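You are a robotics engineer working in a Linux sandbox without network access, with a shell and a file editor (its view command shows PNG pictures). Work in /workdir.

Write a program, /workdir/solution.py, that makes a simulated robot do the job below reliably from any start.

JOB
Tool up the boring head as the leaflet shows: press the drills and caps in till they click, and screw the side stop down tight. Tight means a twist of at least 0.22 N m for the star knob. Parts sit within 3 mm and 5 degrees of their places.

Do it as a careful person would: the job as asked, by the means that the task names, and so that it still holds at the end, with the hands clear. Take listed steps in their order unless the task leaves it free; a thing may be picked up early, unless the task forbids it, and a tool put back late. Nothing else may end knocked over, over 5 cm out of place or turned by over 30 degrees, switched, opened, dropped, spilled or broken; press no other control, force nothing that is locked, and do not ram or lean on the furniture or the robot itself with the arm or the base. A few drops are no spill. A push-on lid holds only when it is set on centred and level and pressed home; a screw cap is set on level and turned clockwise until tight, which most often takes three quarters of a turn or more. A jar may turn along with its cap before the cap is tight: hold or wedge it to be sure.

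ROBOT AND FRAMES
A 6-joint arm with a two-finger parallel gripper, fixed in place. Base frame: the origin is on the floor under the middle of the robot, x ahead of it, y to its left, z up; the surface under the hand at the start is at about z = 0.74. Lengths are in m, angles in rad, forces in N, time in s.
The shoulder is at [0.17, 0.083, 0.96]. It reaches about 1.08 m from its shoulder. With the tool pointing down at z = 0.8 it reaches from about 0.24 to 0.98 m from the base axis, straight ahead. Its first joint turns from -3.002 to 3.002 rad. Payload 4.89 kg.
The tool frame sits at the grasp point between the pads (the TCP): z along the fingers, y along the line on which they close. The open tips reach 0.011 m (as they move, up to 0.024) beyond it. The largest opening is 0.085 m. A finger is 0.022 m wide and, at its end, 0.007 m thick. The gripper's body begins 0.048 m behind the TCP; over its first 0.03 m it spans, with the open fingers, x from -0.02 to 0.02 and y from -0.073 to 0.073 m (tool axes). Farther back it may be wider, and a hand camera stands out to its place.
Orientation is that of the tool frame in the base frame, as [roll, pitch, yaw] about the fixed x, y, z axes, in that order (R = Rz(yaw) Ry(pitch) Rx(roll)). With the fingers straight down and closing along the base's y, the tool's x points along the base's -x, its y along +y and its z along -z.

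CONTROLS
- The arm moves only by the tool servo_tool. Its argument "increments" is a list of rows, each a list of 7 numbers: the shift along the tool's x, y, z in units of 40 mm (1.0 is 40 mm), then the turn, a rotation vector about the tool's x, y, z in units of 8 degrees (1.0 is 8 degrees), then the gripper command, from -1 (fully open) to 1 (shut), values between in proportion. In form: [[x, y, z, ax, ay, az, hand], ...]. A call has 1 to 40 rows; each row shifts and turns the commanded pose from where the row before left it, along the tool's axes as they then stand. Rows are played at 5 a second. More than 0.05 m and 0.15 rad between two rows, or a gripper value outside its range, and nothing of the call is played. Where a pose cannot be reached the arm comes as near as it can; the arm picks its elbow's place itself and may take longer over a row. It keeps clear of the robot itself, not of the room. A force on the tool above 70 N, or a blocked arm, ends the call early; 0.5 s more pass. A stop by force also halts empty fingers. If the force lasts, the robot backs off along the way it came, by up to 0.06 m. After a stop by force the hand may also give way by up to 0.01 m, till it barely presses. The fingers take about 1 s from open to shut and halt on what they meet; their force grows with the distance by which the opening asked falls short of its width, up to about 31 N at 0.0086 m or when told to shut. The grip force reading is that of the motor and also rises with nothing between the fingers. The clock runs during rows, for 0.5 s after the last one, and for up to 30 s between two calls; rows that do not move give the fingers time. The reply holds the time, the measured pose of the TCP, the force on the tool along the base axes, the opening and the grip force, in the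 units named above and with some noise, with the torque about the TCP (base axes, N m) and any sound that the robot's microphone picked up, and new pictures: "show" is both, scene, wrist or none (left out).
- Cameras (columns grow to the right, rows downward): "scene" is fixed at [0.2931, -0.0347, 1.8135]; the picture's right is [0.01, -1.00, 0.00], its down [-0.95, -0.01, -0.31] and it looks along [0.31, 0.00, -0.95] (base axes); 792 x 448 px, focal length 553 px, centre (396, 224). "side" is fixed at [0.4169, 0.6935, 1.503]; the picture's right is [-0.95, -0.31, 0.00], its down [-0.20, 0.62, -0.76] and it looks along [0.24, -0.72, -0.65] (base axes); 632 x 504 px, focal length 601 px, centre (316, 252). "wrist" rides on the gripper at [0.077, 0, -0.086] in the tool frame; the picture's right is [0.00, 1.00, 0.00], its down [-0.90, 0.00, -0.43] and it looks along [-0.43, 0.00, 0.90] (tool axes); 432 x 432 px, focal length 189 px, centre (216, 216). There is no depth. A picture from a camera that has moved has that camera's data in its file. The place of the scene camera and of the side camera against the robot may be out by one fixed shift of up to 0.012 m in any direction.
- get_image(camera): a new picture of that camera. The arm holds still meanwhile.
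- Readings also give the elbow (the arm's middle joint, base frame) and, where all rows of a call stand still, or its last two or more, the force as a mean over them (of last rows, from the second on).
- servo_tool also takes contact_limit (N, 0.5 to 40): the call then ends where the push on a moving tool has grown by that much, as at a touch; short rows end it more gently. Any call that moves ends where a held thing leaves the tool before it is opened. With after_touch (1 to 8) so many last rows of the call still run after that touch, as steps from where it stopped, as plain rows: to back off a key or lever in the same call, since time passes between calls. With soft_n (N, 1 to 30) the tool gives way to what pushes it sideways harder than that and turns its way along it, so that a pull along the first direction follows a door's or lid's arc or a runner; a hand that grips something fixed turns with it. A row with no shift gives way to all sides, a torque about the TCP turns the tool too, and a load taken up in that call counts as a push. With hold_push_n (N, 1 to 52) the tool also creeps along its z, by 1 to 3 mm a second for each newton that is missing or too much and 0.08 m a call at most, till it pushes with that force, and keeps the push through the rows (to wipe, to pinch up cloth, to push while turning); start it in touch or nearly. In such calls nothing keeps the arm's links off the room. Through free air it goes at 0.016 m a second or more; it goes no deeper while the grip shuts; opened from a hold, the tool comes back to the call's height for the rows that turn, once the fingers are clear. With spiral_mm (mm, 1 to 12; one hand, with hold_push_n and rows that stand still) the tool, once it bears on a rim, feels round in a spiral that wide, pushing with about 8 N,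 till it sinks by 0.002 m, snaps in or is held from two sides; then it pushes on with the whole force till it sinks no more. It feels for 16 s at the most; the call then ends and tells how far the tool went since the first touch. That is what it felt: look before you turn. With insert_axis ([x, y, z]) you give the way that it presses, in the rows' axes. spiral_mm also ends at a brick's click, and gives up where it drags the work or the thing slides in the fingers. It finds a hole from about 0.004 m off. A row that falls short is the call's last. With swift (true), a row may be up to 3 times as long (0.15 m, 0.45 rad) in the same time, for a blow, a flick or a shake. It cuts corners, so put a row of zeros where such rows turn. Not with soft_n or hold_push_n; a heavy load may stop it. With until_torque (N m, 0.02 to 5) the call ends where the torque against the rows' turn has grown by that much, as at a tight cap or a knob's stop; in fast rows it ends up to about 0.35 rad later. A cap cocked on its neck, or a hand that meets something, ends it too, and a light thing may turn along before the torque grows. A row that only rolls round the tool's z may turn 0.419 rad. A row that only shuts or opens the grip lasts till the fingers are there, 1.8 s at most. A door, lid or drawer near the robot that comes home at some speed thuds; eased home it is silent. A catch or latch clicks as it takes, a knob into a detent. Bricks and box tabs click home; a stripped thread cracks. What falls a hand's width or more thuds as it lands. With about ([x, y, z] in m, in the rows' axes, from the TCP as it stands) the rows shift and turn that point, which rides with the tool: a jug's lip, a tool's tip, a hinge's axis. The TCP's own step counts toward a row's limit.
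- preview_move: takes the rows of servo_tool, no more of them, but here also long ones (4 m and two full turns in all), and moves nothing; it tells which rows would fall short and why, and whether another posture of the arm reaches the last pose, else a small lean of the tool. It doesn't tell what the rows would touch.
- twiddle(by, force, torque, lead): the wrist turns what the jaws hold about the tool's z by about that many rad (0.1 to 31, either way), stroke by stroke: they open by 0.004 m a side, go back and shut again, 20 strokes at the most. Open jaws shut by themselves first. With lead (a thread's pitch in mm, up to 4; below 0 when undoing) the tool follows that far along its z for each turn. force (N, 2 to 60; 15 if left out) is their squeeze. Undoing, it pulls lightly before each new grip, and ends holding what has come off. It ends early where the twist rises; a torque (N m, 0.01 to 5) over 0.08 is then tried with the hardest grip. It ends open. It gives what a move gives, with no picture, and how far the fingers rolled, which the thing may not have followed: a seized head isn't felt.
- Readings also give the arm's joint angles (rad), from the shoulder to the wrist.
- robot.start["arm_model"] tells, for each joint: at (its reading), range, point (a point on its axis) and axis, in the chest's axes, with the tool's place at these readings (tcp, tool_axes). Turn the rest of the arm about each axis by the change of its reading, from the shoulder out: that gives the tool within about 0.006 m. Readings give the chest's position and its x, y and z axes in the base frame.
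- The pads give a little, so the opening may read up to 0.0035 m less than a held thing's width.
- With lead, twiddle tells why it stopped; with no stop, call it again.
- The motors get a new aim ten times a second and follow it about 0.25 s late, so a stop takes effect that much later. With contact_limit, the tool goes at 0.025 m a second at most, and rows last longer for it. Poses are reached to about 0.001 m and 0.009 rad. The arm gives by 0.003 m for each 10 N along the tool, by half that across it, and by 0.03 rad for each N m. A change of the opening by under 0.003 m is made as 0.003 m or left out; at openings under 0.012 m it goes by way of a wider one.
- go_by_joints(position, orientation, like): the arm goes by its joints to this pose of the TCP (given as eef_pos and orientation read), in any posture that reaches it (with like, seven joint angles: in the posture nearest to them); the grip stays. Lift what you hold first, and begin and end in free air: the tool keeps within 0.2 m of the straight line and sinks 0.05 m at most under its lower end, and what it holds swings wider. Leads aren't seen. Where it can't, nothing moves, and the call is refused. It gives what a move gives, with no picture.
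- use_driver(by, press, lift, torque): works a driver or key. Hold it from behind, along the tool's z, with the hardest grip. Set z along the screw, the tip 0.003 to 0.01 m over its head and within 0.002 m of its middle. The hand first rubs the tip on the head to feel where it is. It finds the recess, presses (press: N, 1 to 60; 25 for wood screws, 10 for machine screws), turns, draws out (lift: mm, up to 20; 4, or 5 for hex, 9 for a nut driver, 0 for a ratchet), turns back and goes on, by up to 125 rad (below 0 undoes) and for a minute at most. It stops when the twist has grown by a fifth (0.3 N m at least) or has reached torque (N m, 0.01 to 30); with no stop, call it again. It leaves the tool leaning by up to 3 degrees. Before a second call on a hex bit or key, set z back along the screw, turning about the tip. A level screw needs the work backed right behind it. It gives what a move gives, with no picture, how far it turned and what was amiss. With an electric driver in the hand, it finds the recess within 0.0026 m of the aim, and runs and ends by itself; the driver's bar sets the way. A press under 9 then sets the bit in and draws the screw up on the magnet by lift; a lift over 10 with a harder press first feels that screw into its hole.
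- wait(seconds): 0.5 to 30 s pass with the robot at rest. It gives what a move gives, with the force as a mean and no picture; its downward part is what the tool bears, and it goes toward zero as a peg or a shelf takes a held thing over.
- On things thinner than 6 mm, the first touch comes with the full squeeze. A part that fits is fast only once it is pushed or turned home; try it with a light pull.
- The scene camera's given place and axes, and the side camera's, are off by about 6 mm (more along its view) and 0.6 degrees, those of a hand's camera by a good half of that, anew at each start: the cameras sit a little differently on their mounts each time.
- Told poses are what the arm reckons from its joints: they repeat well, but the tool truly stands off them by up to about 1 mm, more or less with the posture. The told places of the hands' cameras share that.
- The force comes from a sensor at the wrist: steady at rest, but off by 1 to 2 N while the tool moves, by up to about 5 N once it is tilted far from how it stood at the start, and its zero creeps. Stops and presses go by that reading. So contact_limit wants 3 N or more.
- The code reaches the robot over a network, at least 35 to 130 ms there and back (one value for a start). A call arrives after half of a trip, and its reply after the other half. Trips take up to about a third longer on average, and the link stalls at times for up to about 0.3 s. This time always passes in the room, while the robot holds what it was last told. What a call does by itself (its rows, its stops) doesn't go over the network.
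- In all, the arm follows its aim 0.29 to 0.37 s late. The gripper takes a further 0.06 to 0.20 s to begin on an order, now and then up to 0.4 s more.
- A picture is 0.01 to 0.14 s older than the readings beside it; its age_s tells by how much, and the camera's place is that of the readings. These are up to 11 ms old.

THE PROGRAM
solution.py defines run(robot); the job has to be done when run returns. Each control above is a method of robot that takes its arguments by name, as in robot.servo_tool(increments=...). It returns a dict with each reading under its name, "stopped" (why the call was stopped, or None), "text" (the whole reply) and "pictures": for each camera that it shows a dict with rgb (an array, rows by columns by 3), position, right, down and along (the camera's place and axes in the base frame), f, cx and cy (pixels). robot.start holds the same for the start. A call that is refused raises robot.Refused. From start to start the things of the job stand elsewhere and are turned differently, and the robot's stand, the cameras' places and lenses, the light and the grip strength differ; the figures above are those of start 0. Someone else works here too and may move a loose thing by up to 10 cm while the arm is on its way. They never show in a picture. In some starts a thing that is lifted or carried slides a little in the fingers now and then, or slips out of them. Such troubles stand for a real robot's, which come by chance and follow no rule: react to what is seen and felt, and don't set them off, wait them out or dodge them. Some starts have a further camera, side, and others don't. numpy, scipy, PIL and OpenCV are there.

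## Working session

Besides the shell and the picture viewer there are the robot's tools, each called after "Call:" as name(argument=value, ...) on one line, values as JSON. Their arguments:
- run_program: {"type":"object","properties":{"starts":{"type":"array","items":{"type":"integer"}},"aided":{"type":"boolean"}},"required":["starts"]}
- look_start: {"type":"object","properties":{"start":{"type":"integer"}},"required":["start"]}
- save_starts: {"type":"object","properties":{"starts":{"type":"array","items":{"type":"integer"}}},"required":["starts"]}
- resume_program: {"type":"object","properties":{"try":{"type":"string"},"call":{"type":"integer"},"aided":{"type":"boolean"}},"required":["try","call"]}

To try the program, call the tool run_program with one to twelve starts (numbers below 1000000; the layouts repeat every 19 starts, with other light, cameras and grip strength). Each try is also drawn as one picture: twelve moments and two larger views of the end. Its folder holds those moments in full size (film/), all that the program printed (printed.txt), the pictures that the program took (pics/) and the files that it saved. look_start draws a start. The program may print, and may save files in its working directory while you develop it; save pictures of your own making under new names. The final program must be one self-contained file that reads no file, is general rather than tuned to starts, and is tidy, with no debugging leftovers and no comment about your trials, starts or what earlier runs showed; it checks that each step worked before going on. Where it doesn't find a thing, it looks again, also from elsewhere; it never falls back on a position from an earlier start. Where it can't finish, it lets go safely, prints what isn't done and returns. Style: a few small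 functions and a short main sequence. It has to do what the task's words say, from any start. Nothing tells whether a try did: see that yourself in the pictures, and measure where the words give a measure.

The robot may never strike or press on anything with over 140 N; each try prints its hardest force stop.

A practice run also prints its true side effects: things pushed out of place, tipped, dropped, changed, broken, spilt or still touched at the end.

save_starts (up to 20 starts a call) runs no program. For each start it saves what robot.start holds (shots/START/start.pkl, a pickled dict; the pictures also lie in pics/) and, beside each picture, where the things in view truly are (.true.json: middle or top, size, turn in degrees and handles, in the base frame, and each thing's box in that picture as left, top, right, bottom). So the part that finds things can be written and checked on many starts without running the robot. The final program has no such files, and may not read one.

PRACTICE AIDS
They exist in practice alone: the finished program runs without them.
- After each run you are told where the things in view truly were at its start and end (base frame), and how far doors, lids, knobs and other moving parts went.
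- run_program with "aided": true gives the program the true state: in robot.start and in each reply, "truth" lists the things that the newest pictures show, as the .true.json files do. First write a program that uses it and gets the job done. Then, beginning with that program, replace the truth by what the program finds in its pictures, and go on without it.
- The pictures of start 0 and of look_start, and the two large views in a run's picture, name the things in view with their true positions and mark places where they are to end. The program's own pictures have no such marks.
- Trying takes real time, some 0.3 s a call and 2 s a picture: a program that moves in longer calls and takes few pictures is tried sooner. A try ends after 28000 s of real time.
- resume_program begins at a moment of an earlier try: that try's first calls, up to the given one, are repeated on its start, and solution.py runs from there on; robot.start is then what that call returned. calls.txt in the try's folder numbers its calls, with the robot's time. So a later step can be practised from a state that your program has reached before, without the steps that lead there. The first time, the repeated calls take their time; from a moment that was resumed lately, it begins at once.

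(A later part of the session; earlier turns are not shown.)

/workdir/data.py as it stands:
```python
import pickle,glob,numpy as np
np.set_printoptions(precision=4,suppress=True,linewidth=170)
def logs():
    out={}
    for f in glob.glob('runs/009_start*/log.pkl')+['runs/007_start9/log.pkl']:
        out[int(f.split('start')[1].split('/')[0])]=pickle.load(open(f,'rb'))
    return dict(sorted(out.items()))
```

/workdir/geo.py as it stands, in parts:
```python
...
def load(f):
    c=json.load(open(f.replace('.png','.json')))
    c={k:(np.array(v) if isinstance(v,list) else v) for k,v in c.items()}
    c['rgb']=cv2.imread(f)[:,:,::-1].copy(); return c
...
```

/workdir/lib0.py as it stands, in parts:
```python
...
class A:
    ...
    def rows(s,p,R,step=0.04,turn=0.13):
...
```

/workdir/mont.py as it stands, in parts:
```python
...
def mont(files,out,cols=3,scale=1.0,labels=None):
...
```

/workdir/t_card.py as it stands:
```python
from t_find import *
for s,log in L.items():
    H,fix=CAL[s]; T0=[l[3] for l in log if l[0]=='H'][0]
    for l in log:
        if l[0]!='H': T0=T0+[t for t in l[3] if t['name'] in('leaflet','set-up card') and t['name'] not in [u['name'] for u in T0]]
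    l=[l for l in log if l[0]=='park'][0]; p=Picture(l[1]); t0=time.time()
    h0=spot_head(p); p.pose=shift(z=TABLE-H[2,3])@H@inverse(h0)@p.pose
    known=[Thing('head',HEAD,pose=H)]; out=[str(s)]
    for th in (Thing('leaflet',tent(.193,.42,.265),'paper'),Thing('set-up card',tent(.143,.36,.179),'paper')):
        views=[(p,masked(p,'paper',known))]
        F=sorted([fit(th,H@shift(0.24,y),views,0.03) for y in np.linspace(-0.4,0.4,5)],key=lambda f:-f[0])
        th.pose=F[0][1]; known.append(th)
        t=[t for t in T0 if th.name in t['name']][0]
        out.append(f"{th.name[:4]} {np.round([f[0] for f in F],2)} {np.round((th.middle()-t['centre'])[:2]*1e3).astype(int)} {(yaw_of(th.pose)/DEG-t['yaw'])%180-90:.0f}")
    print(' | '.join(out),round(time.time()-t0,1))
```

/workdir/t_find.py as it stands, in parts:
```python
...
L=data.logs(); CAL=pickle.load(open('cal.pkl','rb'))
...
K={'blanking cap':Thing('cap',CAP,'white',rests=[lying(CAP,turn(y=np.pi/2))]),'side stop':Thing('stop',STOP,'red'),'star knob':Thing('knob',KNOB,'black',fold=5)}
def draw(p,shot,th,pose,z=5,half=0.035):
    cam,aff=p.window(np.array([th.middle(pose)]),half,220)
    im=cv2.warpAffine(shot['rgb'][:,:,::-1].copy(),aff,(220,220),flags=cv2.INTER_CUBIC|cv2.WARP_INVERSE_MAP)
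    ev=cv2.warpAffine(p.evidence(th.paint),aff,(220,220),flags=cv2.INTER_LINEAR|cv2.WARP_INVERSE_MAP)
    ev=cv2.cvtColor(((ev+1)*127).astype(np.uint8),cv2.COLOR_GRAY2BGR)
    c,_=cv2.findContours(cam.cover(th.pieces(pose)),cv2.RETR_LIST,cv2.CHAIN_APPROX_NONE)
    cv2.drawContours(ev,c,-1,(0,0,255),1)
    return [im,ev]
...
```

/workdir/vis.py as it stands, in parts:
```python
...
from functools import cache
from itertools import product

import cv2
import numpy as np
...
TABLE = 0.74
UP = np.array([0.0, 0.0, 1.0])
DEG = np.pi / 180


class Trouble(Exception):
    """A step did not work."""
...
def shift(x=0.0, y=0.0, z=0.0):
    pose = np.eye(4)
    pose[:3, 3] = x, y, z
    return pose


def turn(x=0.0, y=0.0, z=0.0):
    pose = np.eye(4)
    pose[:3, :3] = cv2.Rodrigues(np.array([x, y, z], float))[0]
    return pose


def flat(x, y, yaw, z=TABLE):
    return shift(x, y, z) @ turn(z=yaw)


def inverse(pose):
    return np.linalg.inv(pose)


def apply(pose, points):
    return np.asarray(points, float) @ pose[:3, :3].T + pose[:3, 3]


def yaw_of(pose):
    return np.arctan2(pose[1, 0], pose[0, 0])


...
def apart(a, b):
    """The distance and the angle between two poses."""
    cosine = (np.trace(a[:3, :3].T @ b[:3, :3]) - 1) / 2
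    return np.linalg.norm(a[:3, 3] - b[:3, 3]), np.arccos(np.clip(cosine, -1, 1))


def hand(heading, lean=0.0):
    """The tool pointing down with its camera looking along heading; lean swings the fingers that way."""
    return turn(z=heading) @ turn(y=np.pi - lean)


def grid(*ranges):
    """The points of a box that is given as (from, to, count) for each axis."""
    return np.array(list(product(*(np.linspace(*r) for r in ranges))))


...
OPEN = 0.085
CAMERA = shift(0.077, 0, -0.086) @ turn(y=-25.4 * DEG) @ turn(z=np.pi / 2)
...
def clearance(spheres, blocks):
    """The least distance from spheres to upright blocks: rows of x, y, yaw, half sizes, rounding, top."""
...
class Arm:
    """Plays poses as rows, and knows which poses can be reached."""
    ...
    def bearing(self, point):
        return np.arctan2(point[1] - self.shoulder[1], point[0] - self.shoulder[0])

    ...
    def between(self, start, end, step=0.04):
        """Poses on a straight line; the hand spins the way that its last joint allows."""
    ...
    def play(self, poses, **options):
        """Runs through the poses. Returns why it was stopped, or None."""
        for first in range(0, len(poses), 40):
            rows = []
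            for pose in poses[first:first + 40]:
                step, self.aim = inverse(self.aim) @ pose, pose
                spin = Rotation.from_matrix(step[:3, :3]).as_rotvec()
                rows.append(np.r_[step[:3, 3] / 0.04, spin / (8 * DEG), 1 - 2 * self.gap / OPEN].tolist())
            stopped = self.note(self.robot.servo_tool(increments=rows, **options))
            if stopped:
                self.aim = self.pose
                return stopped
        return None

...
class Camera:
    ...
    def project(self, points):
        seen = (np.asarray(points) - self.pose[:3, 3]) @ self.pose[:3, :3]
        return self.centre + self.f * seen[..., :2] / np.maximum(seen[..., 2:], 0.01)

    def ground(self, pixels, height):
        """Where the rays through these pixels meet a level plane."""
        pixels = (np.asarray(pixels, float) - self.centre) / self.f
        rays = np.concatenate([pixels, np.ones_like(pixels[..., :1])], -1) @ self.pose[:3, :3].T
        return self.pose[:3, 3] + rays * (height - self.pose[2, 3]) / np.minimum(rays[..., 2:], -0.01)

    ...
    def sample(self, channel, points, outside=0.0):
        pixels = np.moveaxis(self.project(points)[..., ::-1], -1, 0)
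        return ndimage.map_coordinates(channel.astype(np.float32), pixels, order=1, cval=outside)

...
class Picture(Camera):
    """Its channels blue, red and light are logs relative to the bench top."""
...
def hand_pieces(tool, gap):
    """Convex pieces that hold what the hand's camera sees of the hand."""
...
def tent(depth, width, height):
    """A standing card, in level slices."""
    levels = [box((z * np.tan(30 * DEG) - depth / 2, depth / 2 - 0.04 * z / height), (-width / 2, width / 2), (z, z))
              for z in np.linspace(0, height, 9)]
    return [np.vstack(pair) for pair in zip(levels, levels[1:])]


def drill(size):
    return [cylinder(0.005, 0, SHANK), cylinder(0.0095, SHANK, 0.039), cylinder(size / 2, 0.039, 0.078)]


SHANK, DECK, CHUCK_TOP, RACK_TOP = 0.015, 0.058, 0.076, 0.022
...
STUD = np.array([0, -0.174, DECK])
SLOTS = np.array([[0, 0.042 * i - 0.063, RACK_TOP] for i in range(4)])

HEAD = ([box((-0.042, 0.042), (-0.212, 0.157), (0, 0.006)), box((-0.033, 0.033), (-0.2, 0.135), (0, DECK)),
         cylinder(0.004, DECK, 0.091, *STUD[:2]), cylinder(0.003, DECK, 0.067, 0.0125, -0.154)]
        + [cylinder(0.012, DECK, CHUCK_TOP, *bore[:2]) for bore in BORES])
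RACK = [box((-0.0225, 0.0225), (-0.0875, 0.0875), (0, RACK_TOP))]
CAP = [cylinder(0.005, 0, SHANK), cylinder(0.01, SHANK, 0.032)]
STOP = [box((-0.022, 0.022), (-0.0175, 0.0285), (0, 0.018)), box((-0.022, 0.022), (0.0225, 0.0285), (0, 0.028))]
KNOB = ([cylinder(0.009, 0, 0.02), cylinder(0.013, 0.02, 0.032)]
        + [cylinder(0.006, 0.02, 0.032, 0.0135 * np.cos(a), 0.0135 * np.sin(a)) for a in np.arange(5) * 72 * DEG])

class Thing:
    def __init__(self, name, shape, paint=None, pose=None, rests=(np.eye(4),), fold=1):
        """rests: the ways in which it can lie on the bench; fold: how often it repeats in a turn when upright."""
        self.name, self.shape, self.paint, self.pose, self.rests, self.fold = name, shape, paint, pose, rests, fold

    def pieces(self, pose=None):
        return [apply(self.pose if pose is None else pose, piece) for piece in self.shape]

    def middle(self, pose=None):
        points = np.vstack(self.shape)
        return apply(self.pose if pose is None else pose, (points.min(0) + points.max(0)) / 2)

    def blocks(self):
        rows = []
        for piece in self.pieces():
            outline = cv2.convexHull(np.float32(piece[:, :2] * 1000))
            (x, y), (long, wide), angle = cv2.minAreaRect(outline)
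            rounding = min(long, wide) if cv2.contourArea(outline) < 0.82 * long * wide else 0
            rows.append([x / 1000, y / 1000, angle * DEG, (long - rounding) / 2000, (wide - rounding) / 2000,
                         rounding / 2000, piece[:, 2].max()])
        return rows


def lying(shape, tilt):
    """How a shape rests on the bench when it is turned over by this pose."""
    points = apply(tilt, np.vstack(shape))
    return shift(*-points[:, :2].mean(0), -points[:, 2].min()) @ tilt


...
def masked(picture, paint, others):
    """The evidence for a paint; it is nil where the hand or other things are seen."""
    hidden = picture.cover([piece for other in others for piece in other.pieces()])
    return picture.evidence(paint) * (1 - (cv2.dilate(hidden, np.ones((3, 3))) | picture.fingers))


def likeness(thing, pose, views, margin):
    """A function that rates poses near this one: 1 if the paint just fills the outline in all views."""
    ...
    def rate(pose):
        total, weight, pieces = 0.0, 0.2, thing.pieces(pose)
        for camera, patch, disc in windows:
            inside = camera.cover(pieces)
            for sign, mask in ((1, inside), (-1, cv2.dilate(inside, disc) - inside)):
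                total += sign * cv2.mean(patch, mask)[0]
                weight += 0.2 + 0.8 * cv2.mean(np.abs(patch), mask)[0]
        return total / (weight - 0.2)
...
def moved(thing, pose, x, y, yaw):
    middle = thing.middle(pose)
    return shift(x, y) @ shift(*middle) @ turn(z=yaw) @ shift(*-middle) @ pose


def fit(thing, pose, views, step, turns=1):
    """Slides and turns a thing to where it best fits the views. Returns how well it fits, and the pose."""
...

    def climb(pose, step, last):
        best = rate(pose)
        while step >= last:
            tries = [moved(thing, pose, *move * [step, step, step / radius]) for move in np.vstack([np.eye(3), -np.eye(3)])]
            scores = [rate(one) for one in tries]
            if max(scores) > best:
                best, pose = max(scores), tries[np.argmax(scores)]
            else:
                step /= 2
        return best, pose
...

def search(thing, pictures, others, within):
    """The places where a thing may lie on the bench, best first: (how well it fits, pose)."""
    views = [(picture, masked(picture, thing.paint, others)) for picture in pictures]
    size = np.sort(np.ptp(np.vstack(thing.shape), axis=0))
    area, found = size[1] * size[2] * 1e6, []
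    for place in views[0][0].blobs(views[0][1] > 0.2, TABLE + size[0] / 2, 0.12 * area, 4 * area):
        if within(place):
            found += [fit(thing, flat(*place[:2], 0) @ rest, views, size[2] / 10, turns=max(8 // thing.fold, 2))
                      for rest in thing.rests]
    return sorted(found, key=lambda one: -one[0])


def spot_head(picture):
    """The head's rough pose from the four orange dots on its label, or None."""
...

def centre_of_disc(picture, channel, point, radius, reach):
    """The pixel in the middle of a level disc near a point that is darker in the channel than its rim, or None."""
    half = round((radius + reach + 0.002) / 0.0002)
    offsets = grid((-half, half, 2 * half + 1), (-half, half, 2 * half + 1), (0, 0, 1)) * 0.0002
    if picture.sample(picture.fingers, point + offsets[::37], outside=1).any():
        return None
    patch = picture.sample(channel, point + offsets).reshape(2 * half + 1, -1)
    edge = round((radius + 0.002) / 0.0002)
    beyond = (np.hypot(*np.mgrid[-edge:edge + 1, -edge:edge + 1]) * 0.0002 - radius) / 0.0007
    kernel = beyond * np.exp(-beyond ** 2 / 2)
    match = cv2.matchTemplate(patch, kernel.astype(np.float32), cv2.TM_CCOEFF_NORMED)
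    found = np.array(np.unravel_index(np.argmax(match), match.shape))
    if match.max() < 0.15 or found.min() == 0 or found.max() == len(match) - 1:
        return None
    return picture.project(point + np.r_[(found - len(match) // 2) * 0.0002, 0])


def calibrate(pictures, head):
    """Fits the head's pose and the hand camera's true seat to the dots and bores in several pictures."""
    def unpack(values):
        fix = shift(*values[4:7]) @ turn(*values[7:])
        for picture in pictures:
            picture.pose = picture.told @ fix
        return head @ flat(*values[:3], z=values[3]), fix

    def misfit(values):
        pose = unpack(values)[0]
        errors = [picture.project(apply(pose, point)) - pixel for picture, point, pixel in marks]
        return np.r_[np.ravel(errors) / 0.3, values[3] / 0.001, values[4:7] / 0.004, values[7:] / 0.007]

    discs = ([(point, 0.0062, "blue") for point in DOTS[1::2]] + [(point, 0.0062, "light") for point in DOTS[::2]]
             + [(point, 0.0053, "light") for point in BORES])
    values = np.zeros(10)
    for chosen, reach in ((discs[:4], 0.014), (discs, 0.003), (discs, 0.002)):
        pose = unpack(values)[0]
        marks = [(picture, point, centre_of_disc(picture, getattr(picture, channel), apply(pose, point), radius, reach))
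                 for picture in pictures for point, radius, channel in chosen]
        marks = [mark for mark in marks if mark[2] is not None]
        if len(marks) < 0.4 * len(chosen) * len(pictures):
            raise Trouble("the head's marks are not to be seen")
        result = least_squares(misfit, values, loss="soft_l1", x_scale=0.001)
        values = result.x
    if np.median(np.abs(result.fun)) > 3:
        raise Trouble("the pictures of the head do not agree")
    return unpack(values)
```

```bash
cd /workdir && python - <<'EOF'
s=open('/workdir/src/d_things.py').read()
a=s.index('    def climb(pose'); b=s.index('def search')
s=s[:a]+'''    def climb(pose, step, last, moves):
        best = rate(pose)
        while step >= last:
            tries = [moved(thing, pose, *move * [step, step, step / radius]) for move in moves]
            scores = [rate(one) for one in tries]
            if max(scores) > best:
                best, pose = max(scores), tries[np.argmax(scores)]
            else:
                step /= 2
        return best, pose
    starts = [moved(thing, pose, 0, 0, 2 * np.pi * k / turns / thing.fold) for k in range(turns)]
    best, pose = max((climb(start, step, step / 2, np.vstack([np.eye(3), -np.eye(3)])) for start in starts), key=first)
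    return climb(pose, step / 2, finest, grid(*[(-1, 1, 3)] * 3)) if best > 0.3 else (best, pose)


'''+s[b:]
s=s.replace("return sorted(found, key=lambda one: -one[0])","return sorted(found, key=first, reverse=True)")
open('/workdir/src/d_things.py','w').write(s)
s=open('/workdir/src/a_base.py').read()
s=s.replace("from itertools import product\n","from itertools import product\nfrom operator import itemgetter\n").replace("DEG = np.pi / 180\n","DEG = np.pi / 180\nfirst = itemgetter(0)\n")
open('/workdir/src/a_base.py','w').write(s)
s=open('/workdir/src/b_arm.py').read()
s=s.replace("for first in range(0, len(poses), 40):","for index in range(0, len(poses), 40):").replace("poses[first:first + 40]","poses[index:index + 40]")
open('/workdir/src/b_arm.py','w').write(s)
EOF
cat src/[a-z]_*.py > vis.py; python t_card.py
cat > t_rack.py <<'EOF'
from t_find import *
ims=[];lab=[]
for s,log in L.items():
    H,fix=CAL[s]; R=[l for l in log if l[0]=='rack']; out=[str(s)]; rows=[]
    for y,ll in ((0.286,R[:2]),(-0.344,R[2:])):
        pics=[Picture(l[1],fix,hand_pieces(l[2],OPEN)) for l in ll]
        rack=Thing('rack',RACK,'brown',H@flat(0.025+0.006,y-0.007,0.03,0))
        rack.pose[2,3]=H[2,3]
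        for step in (0.004,0.001):
            others=[Thing('head',HEAD,pose=H)]+[Thing('d',drill(0.015),pose=rack.pose@shift(*sl)@shift(z=-SHANK)) for sl in SLOTS]
            sc,rack.pose=fit(rack,rack.pose,[(p,masked(p,'brown',others)) for p in pics],step)
        e=inverse(H)@rack.pose
        hs=[]
        sl=SLOTS[2 if y>0 else 0]
        for p in pics:
            px=centre_of_disc(p,p.light,apply(rack.pose,sl),0.0053,0.003)
            if px is not None: hs.append(np.round(apply(inverse(rack.pose),p.ground(px,rack.pose[2,3]+RACK_TOP))[:2]*1e3-sl[:2]*1e3,1).tolist())
        out.append(f'{sc:.2f} {np.round(e[:2,3]*1e3,1)} {yaw_of(e)/DEG:.1f} hole {hs}')
        for sl in SLOTS:
            pose=rack.pose@shift(*sl)@shift(z=-SHANK)
            rows.append([likeness(Thing('b',drill(d)[2:]),pose,[(p,masked(p,c,[])) for p in pics],0.005)(pose) for d in(.015,.008,.005) for c in('black','orange')])
        ims+=draw(pics[0],ll[0][1],rack,rack.pose,half=0.1); lab+=[s,'']
    print(' | '.join(out))
    M=np.array(rows); r,c=linear_sum_assignment(-M.T); print('   ',c,M.T[r,c].round(2), 'second',np.sort(M[c],1)[:,-2].round(2),'empty',M[[2,4]].max().round(2))
mont.mont(ims[:48],'v/a.png',8,1.0,lab)
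EOF
python t_rack.py
```

```text
0 | leaf [0.88 0.88 0.86 0.6  0.57] [-1  0] -0 | set- [0.86 0.66 0.62 0.59 0.58] [0 3] 0 0.9
1 | leaf [0.79 0.6  0.53 0.47 0.39] [ 1 -1] -1 | set- [0.95 0.9  0.67 0.65 0.59] [ 2 -1] -1 1.0
2 | leaf [0.91 0.88 0.48 0.47 0.41] [ 2 -4] -2 | set- [0.84 0.66 0.56 0.54 0.13] [4 6] 1 0.9
3 | leaf [0.95 0.95 0.63 0.59 0.47] [-1 -1] 1 | set- [0.88 0.88 0.65 0.6  0.26] [-1 -3] 1 0.8
5 | leaf [0.82 0.8  0.67 0.55 0.47] [ 1 -7] -0 | set- [0.82 0.7  0.58 0.58 0.28] [-2 30] 0 0.8
6 | leaf [0.87 0.84 0.73 0.46 0.22] [ 1 -4] -1 | set- [0.88 0.81 0.41 0.27 0.1 ] [1 3] 1 0.7
8 | leaf [0.88 0.86 0.61 0.54 0.4 ] [-1 -3] -0 | set- [0.94 0.93 0.67 0.59 0.57] [ 0 -1] -2 0.8
9 | leaf [0.84 0.72 0.69 0.6  0.27] [ 3 -5] -0 | set- [0.93 0.92 0.87 0.6  0.55] [1 3] -0 0.8
11 | leaf [0.91 0.9  0.55 0.55 0.37] [-6 -1] 0 | set- [0.94 0.89 0.89 0.68 0.6 ] [-1 -3] -1 0.8
13 | leaf [0.91 0.54 0.53 0.22 0.19] [ 10 -11] 0 | set- [0.87 0.82 0.67 0.61 0.17] [3 5] 1 0.7
15 | leaf [0.96 0.96 0.62 0.62 0.12] [-2 -1] -0 | set- [0.92 0.9  0.63 0.61 0.24] [-3  1] 1 0.8
16 | leaf [0.95 0.95 0.93 0.53 0.41] [0 3] 1 | set- [0.94 0.78 0.64 0.6  0.1 ] [-1  2] 0 0.8
17 | leaf [0.87 0.86 0.85 0.57 0.33] [ 2 -1] -0 | set- [0.87 0.86 0.67 0.63 0.59] [5 4] -0 0.9
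0 | 0.87 [ 25.  286.5] 0.1 hole [[-0.6, -0.0], [-1.0, -0.0]] | 0.88 [  27.  -342.5] -0.1 hole [[-1.0, -0.0], [-1.4, 0.2]]
    [1 6 3 7 5 0] [0.67 0.55 0.58 0.65 0.41 0.55] second [0.27 0.16 0.58 0.52 0.28 0.33] empty -0.0
1 | 0.88 [ 24.7 287.2] 0.1 hole [[-1.2, -0.4], [-1.4, -0.4]] | 0.88 [  28.2 -342.5] 0.1 hole [[-1.0, -0.0], [-1.4, -0.2]]
    [1 6 3 7 5 0] [0.68 0.55 0.56 0.68 0.48 0.51] second [0.23 0.17 0.56 0.55 0.32 0.35] empty -0.0
2 | 0.87 [ 25.5 287. ] 0.1 hole [[-1.0, 0.0], [-1.2, -0.2]] | 0.87 [  26.2 -342.8] -0.1 hole [[-1.2, 0.2], [-1.8, 0.4]]
    [1 6 3 7 5 0] [0.61 0.53 0.54 0.61 0.47 0.49] second [0.29 0.12 0.54 0.51 0.29 0.29] empty -0.0
3 | 0.86 [ 26.2 287.5] 0.4 hole [[-1.4, -0.2], [-1.2, -0.2]] | 0.87 [  26.2 -342.8] -0.1 hole [[-1.6, -0.0], [-1.0, 0.2]]
    [1 6 3 7 5 0] [0.57 0.51 0.51 0.56 0.5  0.4 ] second [0.28 0.13 0.51 0.5  0.33 0.25] empty -0.0
5 | 0.88 [ 25.2 287.7] -0.1 hole [[-1.0, -0.6], [-1.0, -0.4]] | 0.88 [  26.5 -342.8] 0.1 hole [[-1.0, -0.6], [-1.2, 0.4]]
    [1 6 3 7 5 0] [0.63 0.56 0.57 0.67 0.43 0.52] second [0.28 0.11 0.57 0.59 0.28 0.33] empty 0.0
6 | 0.88 [ 26.  287.8] -0.1 hole [[-1.0, -0.6], [-0.8, -0.4]] | 0.89 [  25.8 -343. ] -0.2 hole [[-0.8, 0.2], [-0.6, -0.2]]
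    [1 6 3 7 5 0] [0.74 0.57 0.56 0.62 0.46 0.57] second [0.27 0.13 0.44 0.47 0.31 0.37] empty -0.0
8 | 0.87 [ 25.2 287.5] 0.1 hole [[-1.0, -0.6], [-1.0, -0.2]] | 0.88 [  25.7 -343.3] -0.1 hole [[-0.8, 0.2], [-0.6, 0.4]]
    [1 6 3 7 5 0] [0.65 0.59 0.59 0.69 0.57 0.57] second [0.22 0.11 0.59 0.51 0.38 0.36] empty -0.0
9 | 0.88 [ 25.8 287.5] 0.2 hole [[-0.6, -0.6], [-0.6, -0.2]] | 0.89 [  25.5 -343. ] -0.1 hole [[-0.8, -0.2], [-0.6, -0.0]]
    [1 6 3 7 5 0] [0.76 0.65 0.63 0.71 0.54 0.59] second [0.33 0.2  0.59 0.5  0.37 0.41] empty 0.03
11 | 0.88 [ 25. 287.] 0.1 hole [[-0.6, 0.2], [-0.8, 0.2]] | 0.88 [  26.2 -342.8] 0.1 hole [[-1.0, -0.2], [-1.2, 0.2]]
    [1 6 3 7 5 0] [0.71 0.59 0.6  0.69 0.46 0.61] second [0.25 0.15 0.6  0.57 0.3  0.36] empty -0.0
13 | 0.87 [ 26.3 288. ] 0.2 hole [[-0.8, -0.8], [-0.8, -0.2]] | 0.87 [  25.5 -342.7] -0.1 hole [[-1.4, 0.2], [-1.0, 0.4]]
    [1 6 3 7 5 0] [0.73 0.55 0.55 0.64 0.44 0.5 ] second [0.28 0.21 0.55 0.51 0.29 0.34] empty -0.0
15 | 0.87 [ 25.3 287.1] 0.1 hole [[-0.8, -0.3], [-1.0, -0.1]] | 0.88 [  26.4 -342.9] 0.1 hole [[-1.4, 0.0], [-1.3, 0.4]]
    [1 6 3 7 5 0] [0.65 0.55 0.52 0.61 0.29 0.52] second [0.3  0.14 0.52 0.54 0.15 0.31] empty -0.01
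16 | 0.88 [ 26.5 287.3] 0.1 hole [[-0.6, 0.2], [-1.0, -0.4]] | 0.88 [  25.5 -343. ] 0.2 hole [[-1.2, 0.2], [-1.6, 0.0]]
    [1 6 3 7 5 0] [0.59 0.54 0.54 0.64 0.38 0.52] second [0.23 0.13 0.54 0.56 0.26 0.33] empty -0.0
17 | 0.88 [ 26.  287.3] 0.1 hole [[-1.0, 0.0], [-0.8, 0.0]] | 0.89 [  25.8 -343. ] -0.1 hole [[-0.8, -0.2], [-0.6, -0.2]]
    [1 6 3 7 5 0] [0.68 0.58 0.59 0.67 0.6  0.61] second [0.21 0.13 0.56 0.52 0.38 0.38] empty -0.0
```

View /workdir/v/a.png

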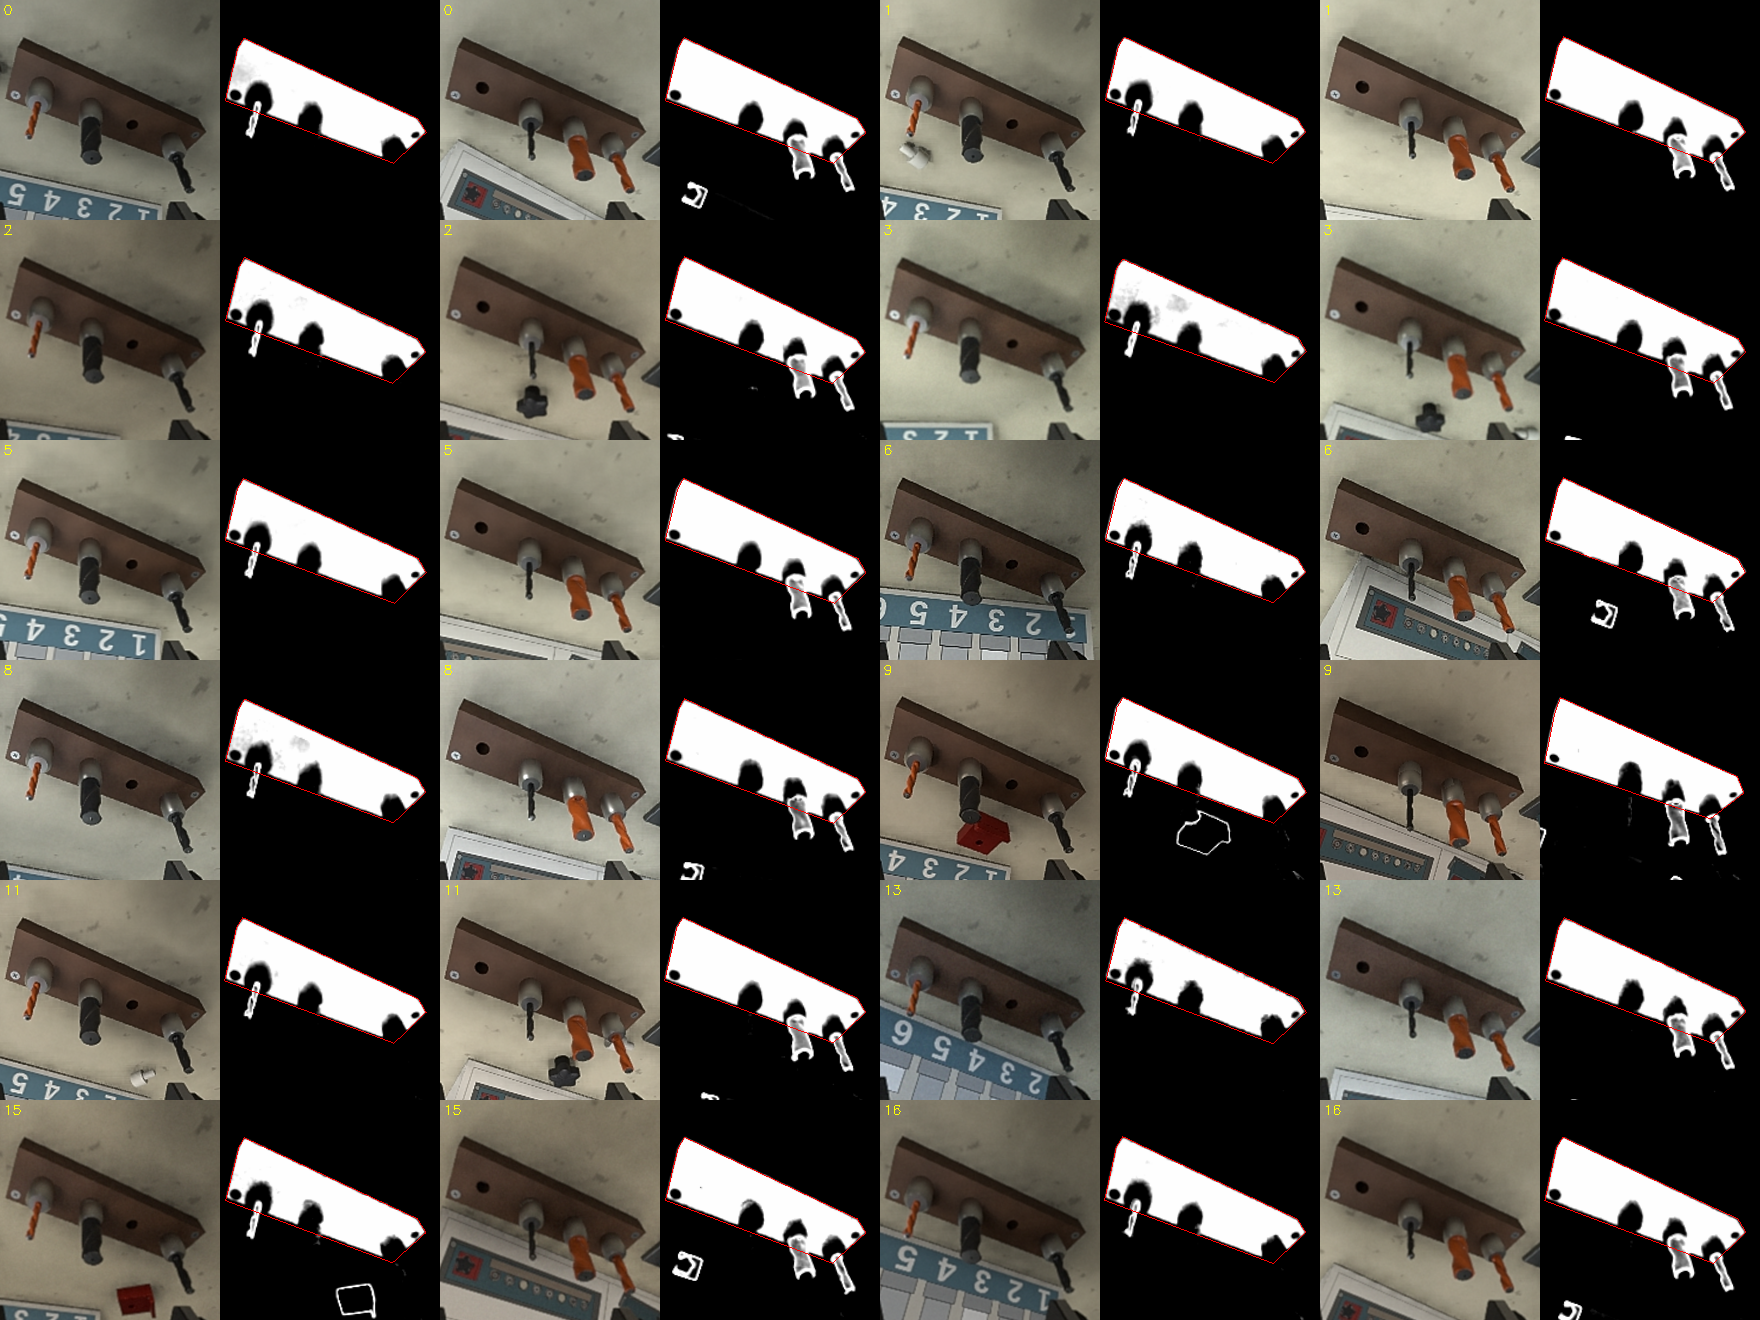

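```bash
cd /workdir
cat > t_st.py <<'EOF'
from vis import *
import pickle
for s in range(19):
    st=pickle.load(open(f'shots/{s}/start.pkl','rb'))
    out=[]
    H=None
    for k,v in st['pictures'].items():
        h=spot_head(Picture(v)); out.append((k,h is not None))
        if h is not None: H=h
    e=np.array(st['eef_pos'])
    print(s,out,e.round(2),'hand bearing',round(np.arctan2(e[1],e[0]-.06)/DEG),None if H is None else (round(np.arctan2(H[1,3],H[0,3]-.06)/DEG),round(yaw_of(H)/DEG)),np.round(st['orientation'],2))
EOF
python t_st.py
```

```text
0 [('scene', True), ('wrist', False), ('side', True)] [ 0.44 -0.28  1.09] hand bearing -36 (-3, 0) [ 3.14  0.   -3.14]
1 [('scene', True), ('wrist', False), ('side', True)] [0.55 0.11 1.09] hand bearing 13 (1, 0) [-3.14  0.   -3.14]
2 [('scene', True), ('wrist', False), ('side', True)] [ 0.52 -0.05  1.05] hand bearing -7 (2, 0) [ 3.14 -0.    3.14]
3 [('scene', True), ('wrist', False), ('side', True)] [0.56 0.08 1.07] hand bearing 9 (9, 0) [-3.14  0.    3.14]
4 [('scene', True), ('wrist', False), ('side', True)] [0.55 0.09 1.04] hand bearing 10 (1, 0) [-3.14  0.    3.14]
5 [('scene', True), ('wrist', False), ('side', True)] [0.55 0.1  1.08] hand bearing 12 (2, -1) [ 3.14  0.   -3.14]
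6 [('scene', True), ('wrist', False), ('side', True)] [0.38 0.24 1.02] hand bearing 37 (-3, -180) [ 3.14  0.   -3.14]
7 [('scene', True), ('wrist', False), ('side', True)] [0.57 0.13 1.02] hand bearing 14 (10, 0) [ 3.14 -0.    3.14]
8 [('scene', True), ('wrist', False), ('side', False)] [ 0.5  -0.33  1.08] hand bearing -37 (7, 0) [-3.14  0.   -3.14]
9 [('scene', True), ('wrist', False), ('side', True)] [0.56 0.08 1.03] hand bearing 9 (-2, 0) [-3.14  0.    3.14]
10 [('scene', True), ('wrist', False), ('side', False)] [0.43 0.21 1.05] hand bearing 30 (-2, 0) [3.14 0.   3.14]
11 [('scene', True), ('wrist', False), ('side', True)] [ 0.46 -0.4   1.03] hand bearing -45 (3, -1) [3.14 0.   3.14]
12 [('scene', True), ('wrist', False), ('side', True)] [0.53 0.18 1.04] hand bearing 21 (9, 0) [3.14 0.   3.14]
13 [('scene', True), ('wrist', False), ('side', False)] [0.45 0.36 1.11] hand bearing 43 (10, 0) [-3.14  0.    3.14]
14 [('scene', True), ('wrist', False), ('side', True)] [ 0.43 -0.07  1.05] hand bearing -10 (12, 0) [-3.14  0.    3.14]
15 [('scene', True), ('wrist', False), ('side', True)] [0.27 0.53 1.08] hand bearing 68 (40, 45) [-3.14  0.   -3.14]
16 [('scene', True), ('wrist', False), ('side', True)] [ 0.56 -0.01  1.07] hand bearing -1 (5, 0) [3.14 0.   3.14]
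17 [('scene', True), ('wrist', False), ('side', True)] [ 0.56 -0.23  1.02] hand bearing -24 (5, 0) [3.14 0.   3.14]
18 [('scene', True), ('wrist', False), ('side', True)] [ 0.39 -0.2   1.1 ] hand bearing -32 (8, 0) [-3.14  0.   -3.14]
```

```bash
cd /workdir && python - <<'EOF'
s=open('/workdir/src/d_things.py').read()
a=s.index('class Thing:'); b=s.index('    def pieces(')
s=s[:a]+'''class Thing:
    def __init__(self, name, shape, paint, pose=None, fold=1, handle=0, rests=(np.eye(4),)):
        """fold: how often its shape repeats in a turn; handle: the piece to grip; rests: how it can lie on the bench."""
        self.name, self.shape, self.paint, self.pose = name, shape, paint, pose
        self.fold, self.handle, self.rests = fold, handle, rests

'''+s[b:]
s=s.replace("2 * np.pi * k / turns / thing.fold) for k in range(turns)]","2 * np.pi * k / turns) for k in range(turns)]")
s=s.replace("turns=max(8 // thing.fold, 2))","turns=8)")
open('/workdir/src/d_things.py','w').write(s)
EOF
cat > src/f_cell.py <<'EOF'


# ---------------------------------------------------------------- getting about and looking

def raised(pose, height):
    return shift(z=height) @ pose


class Cell:
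    """The arm, its cameras and what is known of the things round it."""

    def __init__(self, robot):
        self.robot, self.arm, self.things = robot, Arm(robot), []
        self.hand_fix, self.scene_fix = np.eye(4), np.eye(4)
        self.head = self.add(Thing("head", HEAD, "paper"))
        self.slots, self.held, self.in_hand = [], None, None
        shot = robot.start["pictures"]["wrist"]
        self.lens = shot["f"], shot["rgb"].shape[:2], np.array([shot["cx"], shot["cy"]])

    def add(self, thing):
        self.things.append(thing)
        return thing

    def others(self, *but):
        return [thing for thing in self.things if thing.pose is not None and thing not in (*but, self.held)]

    def blocks(self, *but):
        return np.array([[0, 0, 0, 3, 3, 0, TABLE]] + [row for thing in self.others(*but) for row in thing.blocks()])

    def load(self):
        """What the hand holds, as spheres in the tool frame."""
        points = np.vstack(self.held.pieces(self.in_hand)) if self.held else np.zeros((0, 3))
        return np.column_stack([points, np.zeros(len(points))])

    def picture(self):
        shot = self.robot.get_image(camera="wrist")["pictures"]["wrist"]
        return Picture(shot, self.hand_fix, hand_pieces(self.arm.pose, self.arm.reply["finger_gap"]))

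    def scene(self):
        return Picture(self.robot.get_image(camera="scene")["pictures"]["scene"], self.scene_fix)

    def way(self, goal):
        """A path to the goal that keeps clear of everything, or None."""
        arm, blocks, load = self.arm, self.blocks(), self.load()

        def room(pose):
            return arm.room(pose, arm.gap, blocks, load)

        def aside(pose, rise, pull):
            return shift(-pull * np.cos(arm.bearing(pose[:3, 3])), -pull * np.sin(arm.bearing(pose[:3, 3])), rise) @ pose
        margin = min(0.015, room(arm.aim) - 0.002, room(goal) - 0.002)
        for rise, pull in sorted(product(np.arange(6) * 0.035, np.arange(4) * 0.07), key=sum):
            top = min(arm.aim[2, 3], goal[2, 3]) + rise
            stops = [arm.aim] + [aside(pose, max(top - pose[2, 3], 0), pull) for pose in (arm.aim, goal)] + [goal]
            legs = list(zip(stops, stops[1:]))
            if all(room(pose) > (0.015 if leg == 1 else margin) or apart(pose, goal)[0] < 1e-6
                   for leg, ends in enumerate(legs) for pose in arm.between(*ends, 0.015)):
                return [pose for ends in legs if apart(*ends)[0] + apart(*ends)[1] > 1e-4
                        for pose in arm.between(*ends) + [ends[1]]] or [goal]
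        return None

    def travel(self, goal):
        path = self.way(goal)
        stopped = self.arm.play(path) if path else "no free way"
        if stopped:
            raise Trouble(f"the arm did not get there: {stopped}")

    def look(self, target, heading, slant, distance):
        """A picture of the target, from as near to the wished view as the hand can get."""
        blocks = self.blocks()
        views = grid((-180, 165, 24), (-45, 45, 10), (-25, 55, 9), (0, 0.09, 4)) * [DEG, DEG, DEG, 1]
        views = views[np.abs(views[:, 2] - views[:, 1] - 15 * DEG) < 25 * DEG]
        costs = np.abs(views - [0, 0, slant, 0]) @ [0.5, 0.7, 3, 8]
        for swing, lean, tilt, more in views[np.argsort(costs)]:
            ray, tool = hand(heading + swing, tilt)[:3, 2], hand(heading + swing, lean)
            tool[:3, 3] = target - (distance + more) * ray - (tool @ CAMERA)[:3, 3]
            sight = np.column_stack([target - np.outer(np.linspace(0.04, distance, 8), ray), np.full(8, 0.005)])
            if self.arm.room(tool, self.arm.gap, blocks, self.load()) > 0.02 and clearance(sight, blocks) > 0:
                if self.way(tool):
                    self.travel(tool)
                    return self.picture()
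        raise Trouble("there is no room to look from")

    def overviews(self):
        """Pictures of the whole bench: the fixed camera's with the arm out of its way, then the hand's from high up."""
        here = self.arm.bearing(self.arm.aim[:3, 3])
        ahead = here if self.head.pose is None else self.arm.bearing(self.head.pose[:3, 3])

        def station(bearing, radius, lean):
            place = self.arm.shoulder[:2] + radius * np.array([np.cos(bearing), np.sin(bearing)])
            self.travel(shift(*place, TABLE + 0.34) @ hand(bearing, lean))
        for side in (1, -1) if here > ahead else (-1, 1):
            station(ahead + 0.8 * side, 0.55, 0)
            yield self.scene()
        for swing in (0.6, 0.3, 0, -0.3, -0.6):
            for radius in (0.5, 0.68):
                station(ahead + swing, radius, 0)
                yield self.picture()

    def within(self, place):
        """Whether a place belongs to the work area round the head."""
        return (np.abs(apply(inverse(self.head.pose), place)[:2] - [0, -0.03]) < [0.35, 0.65]).all()
EOF
cat > src/g_survey.py <<'EOF'


# ---------------------------------------------------------------- the survey

def find_cards(cell, picture):
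    for name, shape in (("leaflet", tent(0.193, 0.42, 0.265)), ("set-up card", tent(0.143, 0.36, 0.179))):
        card = Thing(name, shape, "paper")
        views = [(picture, masked(picture, card.paint, cell.others()))]
        score, card.pose = max((fit(card, cell.head.pose @ shift(0.24, y), views, 0.03)
                                for y in np.linspace(-0.45, 0.45, 10)), key=first)
        if score < 0.6:
            raise Trouble(f"the {name} is not to be seen")
        cell.add(card)


def find_head(cell):
    """Finds the head and the cards, and calibrates both cameras on the head."""
    cell.head.pose = spot_head(Picture(cell.robot.start["pictures"]["scene"]))
    for overview in cell.overviews():
        cell.things[1:] = []
        rough = spot_head(overview)
        if rough is None:
            continue
        try:
            cell.head.pose = rough
            find_cards(cell, overview)
            pictures = [cell.look(apply(rough, [0, y, CHUCK_TOP]), yaw_of(rough) + swing * DEG, slant * DEG, 0.15)
                        for y, swing, slant in ((0, 0, 15), (0.04, 75, 15), (0, 0, 45), (-0.06, -75, 15), (-0.08, 0, 25))]
            near = next((pose for pose in map(spot_head, pictures) if pose is not None), rough)
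            cell.head.pose, cell.hand_fix = calibrate(pictures, near)
        except Trouble:
            continue
        correction = cell.head.pose @ inverse(rough)
        for card in cell.things[1:]:
            card.pose = correction @ card.pose
        overview.pose = correction @ overview.pose
        cell.scene_fix = inverse(overview.told) @ overview.pose
        return overview
    raise Trouble("the head was not found")


def sight(cell, thing, picture, least=0.6):
    """Sets a thing's pose to its best place in the picture, if there is one."""
    found = search(thing, [picture], cell.others(thing), cell.within)
    if found and found[0][0] > least:
        thing.pose = found[0][1]
    return found and found[0][0] > least


def seek(cell, thing):
    """Looks over the bench for a thing whose place isn't known."""
    thing.pose = None
    if not any(sight(cell, thing, picture) for picture in cell.overviews()):
        raise Trouble(f"the {thing.name} was not found")


def survey_rack(cell, rack):
    """Measures a rack. Returns, for each slot, the pose of a drill in it and the pictures that show it."""
    pictures = [cell.look(rack.middle() + 0.02 * UP, yaw_of(cell.head.pose) + swing, 35 * DEG, 0.19) for swing in (0.45, -0.45)]
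    for step in (0.004, 0.001):
        drills = [Thing("drill", drill(0.015), None, rack.pose @ shift(*slot - SHANK * UP)) for slot in SLOTS]
        views = [(picture, masked(picture, rack.paint, cell.others(rack) + drills)) for picture in pictures]
        score, rack.pose = fit(rack, rack.pose, views, step)
    if score < 0.6:
        raise Trouble("a rack is not where it seemed to be")
    return pictures


def survey_drills(cell, racks):
    """Tells which drill stands in which slot of the racks."""
    drills = [Thing(f"{thickness} {paint} drill", drill(size), paint, fold=24, handle=1)
              for thickness, size in SIZES.items() for paint in ("black", "orange")]
    pictures = [survey_rack(cell, rack) for rack in racks]
    scores = np.zeros((len(drills), len(racks), len(SLOTS)))
    for d, r, s in np.ndindex(scores.shape):
        pose = racks[r].pose @ shift(*SLOTS[s] - SHANK * UP)
        views = [(picture, masked(picture, drills[d].paint, [])) for picture in pictures[r]]
        scores[d, r, s] = likeness(Thing("bit", drills[d].shape[2:], None), pose, views, 0.005)(pose)
    for rack, shown, empty in zip(racks, pictures, scores.max(0).argmin(1)):
        rack.pose = shift(*hole_offset(shown, apply(rack.pose, SLOTS[empty]), 0.0053)[1]) @ rack.pose
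        cell.slots += [rack.pose @ shift(*slot - SHANK * UP) for slot in SLOTS]
    scores = scores.reshape(len(drills), -1)
    for d, s in zip(*linear_sum_assignment(-scores)):
        cell.add(drills[d]).pose = cell.slots[s] if scores[d, s] > 0.15 else None
    return drills


def survey(cell):
    """Finds everything. Returns the parts to be fitted, by name."""
    overview = find_head(cell)
    racks = [Thing("rack", RACK, "brown") for _ in range(2)]
    loose = [Thing("side stop", STOP, "red", fold=2), Thing("star knob", KNOB, "black", fold=5, handle=1)]
    loose += [Thing(name, CAP, "white", fold=24, handle=1, rests=[lying(CAP, turn(y=np.pi / 2))])
              for name in ("first cap", "second cap")]
    for thing in racks + loose:
        if not sight(cell, cell.add(thing), overview):
            seek(cell, thing)
    return {part.name: part for part in loose + survey_drills(cell, racks)}
EOF
python - <<'EOF'
s=open('/workdir/src/e_head.py').read()
a=s.index('def centre_of_disc'); b=s.index('def calibrate')
s=s[:a]+'''def find_disc(picture, channel, point, radius, reach):
    """Finds a level disc near a point that is darker in the channel than its rim: how well it shows, and its offset."""
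    half = round((radius + reach + 0.002) / 0.0002)
    offsets = grid((-half, half, 2 * half + 1), (-half, half, 2 * half + 1), (0, 0, 1)) * 0.0002
    if picture.sample(picture.fingers, point + offsets[::37], outside=1).any():
        return 0.0, np.zeros(3)
    patch = picture.sample(channel, point + offsets).reshape(2 * half + 1, -1)
    edge = round((radius + 0.002) / 0.0002)
    beyond = (np.hypot(*np.mgrid[-edge:edge + 1, -edge:edge + 1]) * 0.0002 - radius) / 0.0007
    kernel = beyond * np.exp(-beyond ** 2 / 2)
    match = cv2.matchTemplate(patch, kernel.astype(np.float32), cv2.TM_CCOEFF_NORMED)
    found = np.array(np.unravel_index(np.argmax(match), match.shape))
    if match.max() < 0.15 or found.min() == 0 or found.max() == len(match) - 1:
        return 0.0, np.zeros(3)
    return match.max(), np.r_[(found - len(match) // 2) * 0.0002, 0]


def hole_offset(pictures, point, radius):
    """How well a hole shows near a point in several pictures, and its offset from the point."""
    scores, offsets = zip(*(find_disc(picture, picture.light, point, radius, 0.003) for picture in pictures))
    return np.mean(scores), np.dot(scores, offsets) / max(sum(scores), 0.1)


'''+s[b:]
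a=s.index('        marks = [(picture, point, centre'); b=s.index('        if len(marks) <')
s=s[:a]+'''        marks = []
        for picture, (point, radius, channel) in product(pictures, chosen):
            score, offset = find_disc(picture, getattr(picture, channel), apply(pose, point), radius, reach)
            if score:
                marks.append((picture, point, picture.project(apply(pose, point) + offset)))
'''+s[b:]
open('/workdir/src/e_head.py','w').write(s)
s=open('/workdir/src/d_things.py').read()
s=s.replace("SLOTS = np","SIZES = {\"thick\": 0.015, \"medium\": 0.008, \"thin\": 0.005}\nSLOTS = np")
open('/workdir/src/d_things.py','w').write(s)
EOF
cat src/[a-z]_*.py > vis.py
cat > t_stop.py <<'EOF'
from t_find import *
th=K['side stop']
for s,log in L.items():
    H,fix=CAL[s]
    for l in [l for l in log if l[0]=='side stop']:
        p=Picture(l[1],fix,hand_pieces(l[2],OPEN)); t=[t for t in l[3] if t['name']=='side stop'][0]
        views=[(p,masked(p,'red',[]))]; out=[]
        for k in range(4):
            pose=flat(*t['centre'][:2],(t['yaw']+90+90*k)*DEG)@shift(y=-0.0055)
            sc,pose=fit(th,pose,views,0.002)
            m,off=find_disc(p,p.light,apply(pose,[0,0,0.018]),0.0043,0.003)
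            out.append(f"{sc:.2f} {m:.2f} {np.round(off@pose[:3,:2]*1e3,1)}")
        print(s,' | '.join(out))
EOF
python t_stop.py
```

```text
0 0.95 0.47 [-0.4 -1.9] | 0.90 0.00 [0. 0.] | 0.90 0.00 [0. 0.] | 0.82 0.00 [0. 0.]
0 0.94 0.55 [-0.  -0.4] | 0.90 0.00 [0. 0.] | 0.86 0.00 [0. 0.] | 0.93 0.00 [0. 0.]
1 0.94 0.50 [ 0.1 -0.7] | 0.92 0.00 [0. 0.] | 0.87 0.00 [0. 0.] | 0.90 0.00 [0. 0.]
1 0.97 0.56 [ 0.1 -1.4] | 0.80 0.00 [0. 0.] | 0.92 0.00 [0. 0.] | 0.87 0.00 [0. 0.]
2 0.95 0.50 [-0.5 -1.6] | 0.83 0.00 [0. 0.] | 0.93 0.00 [0. 0.] | 0.76 0.00 [0. 0.]
2 0.94 0.50 [ 0.1 -0.4] | 0.91 0.00 [0. 0.] | 0.87 0.00 [0. 0.] | 0.91 0.00 [0. 0.]
3 0.93 0.52 [ 0.5 -1.7] | 0.78 0.00 [0. 0.] | 0.94 0.00 [0. 0.] | 0.81 0.00 [0. 0.]
3 0.95 0.47 [ 0.1 -0.6] | 0.77 0.00 [0. 0.] | 0.90 0.00 [0. 0.] | 0.72 0.15 [ 1.9 -2.7]
5 0.90 0.51 [-0.7 -2.1] | 0.78 0.00 [0. 0.] | 0.81 0.00 [0. 0.] | 0.68 0.00 [0. 0.]
5 0.93 0.45 [-0.7 -1.5] | 0.88 0.00 [0. 0.] | 0.79 0.00 [0. 0.] | 0.83 0.00 [0. 0.]
6 0.96 0.59 [ 0.1 -2. ] | 0.73 0.00 [0. 0.] | 0.76 0.00 [0. 0.] | 0.73 0.00 [0. 0.]
6 0.96 0.53 [-0.2 -1.7] | 0.78 0.00 [0. 0.] | 0.87 0.00 [0. 0.] | 0.67 0.00 [0. 0.]
8 0.94 0.54 [ 0.8 -1. ] | 0.84 0.00 [0. 0.] | 0.82 0.00 [0. 0.] | 0.90 0.00 [0. 0.]
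8 0.96 0.52 [ 0.1 -1.4] | 0.67 0.00 [0. 0.] | 0.85 0.00 [0. 0.] | 0.73 0.19 [-2.7  2.1]
9 0.96 0.56 [-0.2 -1.6] | 0.90 0.00 [0. 0.] | 0.83 0.00 [0. 0.] | 0.85 0.00 [0. 0.]
9 0.90 0.48 [ 0.2 -1.6] | 0.81 0.00 [0. 0.] | 0.76 0.00 [0. 0.] | 0.84 0.00 [0. 0.]
11 0.97 0.66 [-0.2 -1.2] | 0.70 0.00 [0. 0.] | 0.83 0.00 [0. 0.] | 0.71 0.00 [0. 0.]
11 0.95 0.59 [ 0.4 -1.3] | 0.67 0.00 [0. 0.] | 0.80 0.00 [0. 0.] | 0.75 0.00 [0. 0.]
13 0.95 0.47 [ 0.5 -1.8] | 0.78 0.15 [ 0.1 -2.6] | 0.90 0.00 [0. 0.] | 0.74 0.00 [0. 0.]
13 0.95 0.42 [ 0.  -1.3] | 0.80 0.00 [0. 0.] | 0.94 0.25 [-1.5  1. ] | 0.71 0.00 [0. 0.]
15 0.88 0.50 [-0.1 -0.8] | 0.85 0.00 [0. 0.] | 0.79 0.25 [1.8 0.1] | 0.78 0.00 [0. 0.]
15 0.91 0.46 [-0.5 -2. ] | 0.87 0.00 [0. 0.] | 0.79 0.00 [0. 0.] | 0.82 0.00 [0. 0.]
16 0.95 0.55 [ 0.3 -1. ] | 0.68 0.00 [0. 0.] | 0.92 0.00 [0. 0.] | 0.75 0.00 [0. 0.]
16 0.96 0.43 [-0.1 -1. ] | 0.73 0.00 [0. 0.] | 0.86 0.00 [0. 0.] | 0.72 0.00 [0. 0.]
17 0.94 0.61 [ 0.7 -1. ] | 0.72 0.00 [0. 0.] | 0.92 0.00 [0. 0.] | 0.80 0.00 [0. 0.]
17 0.95 0.57 [-0.1 -1.6] | 0.71 0.00 [0. 0.] | 0.86 0.00 [0. 0.] | 0.73 0.00 [0. 0.]
```

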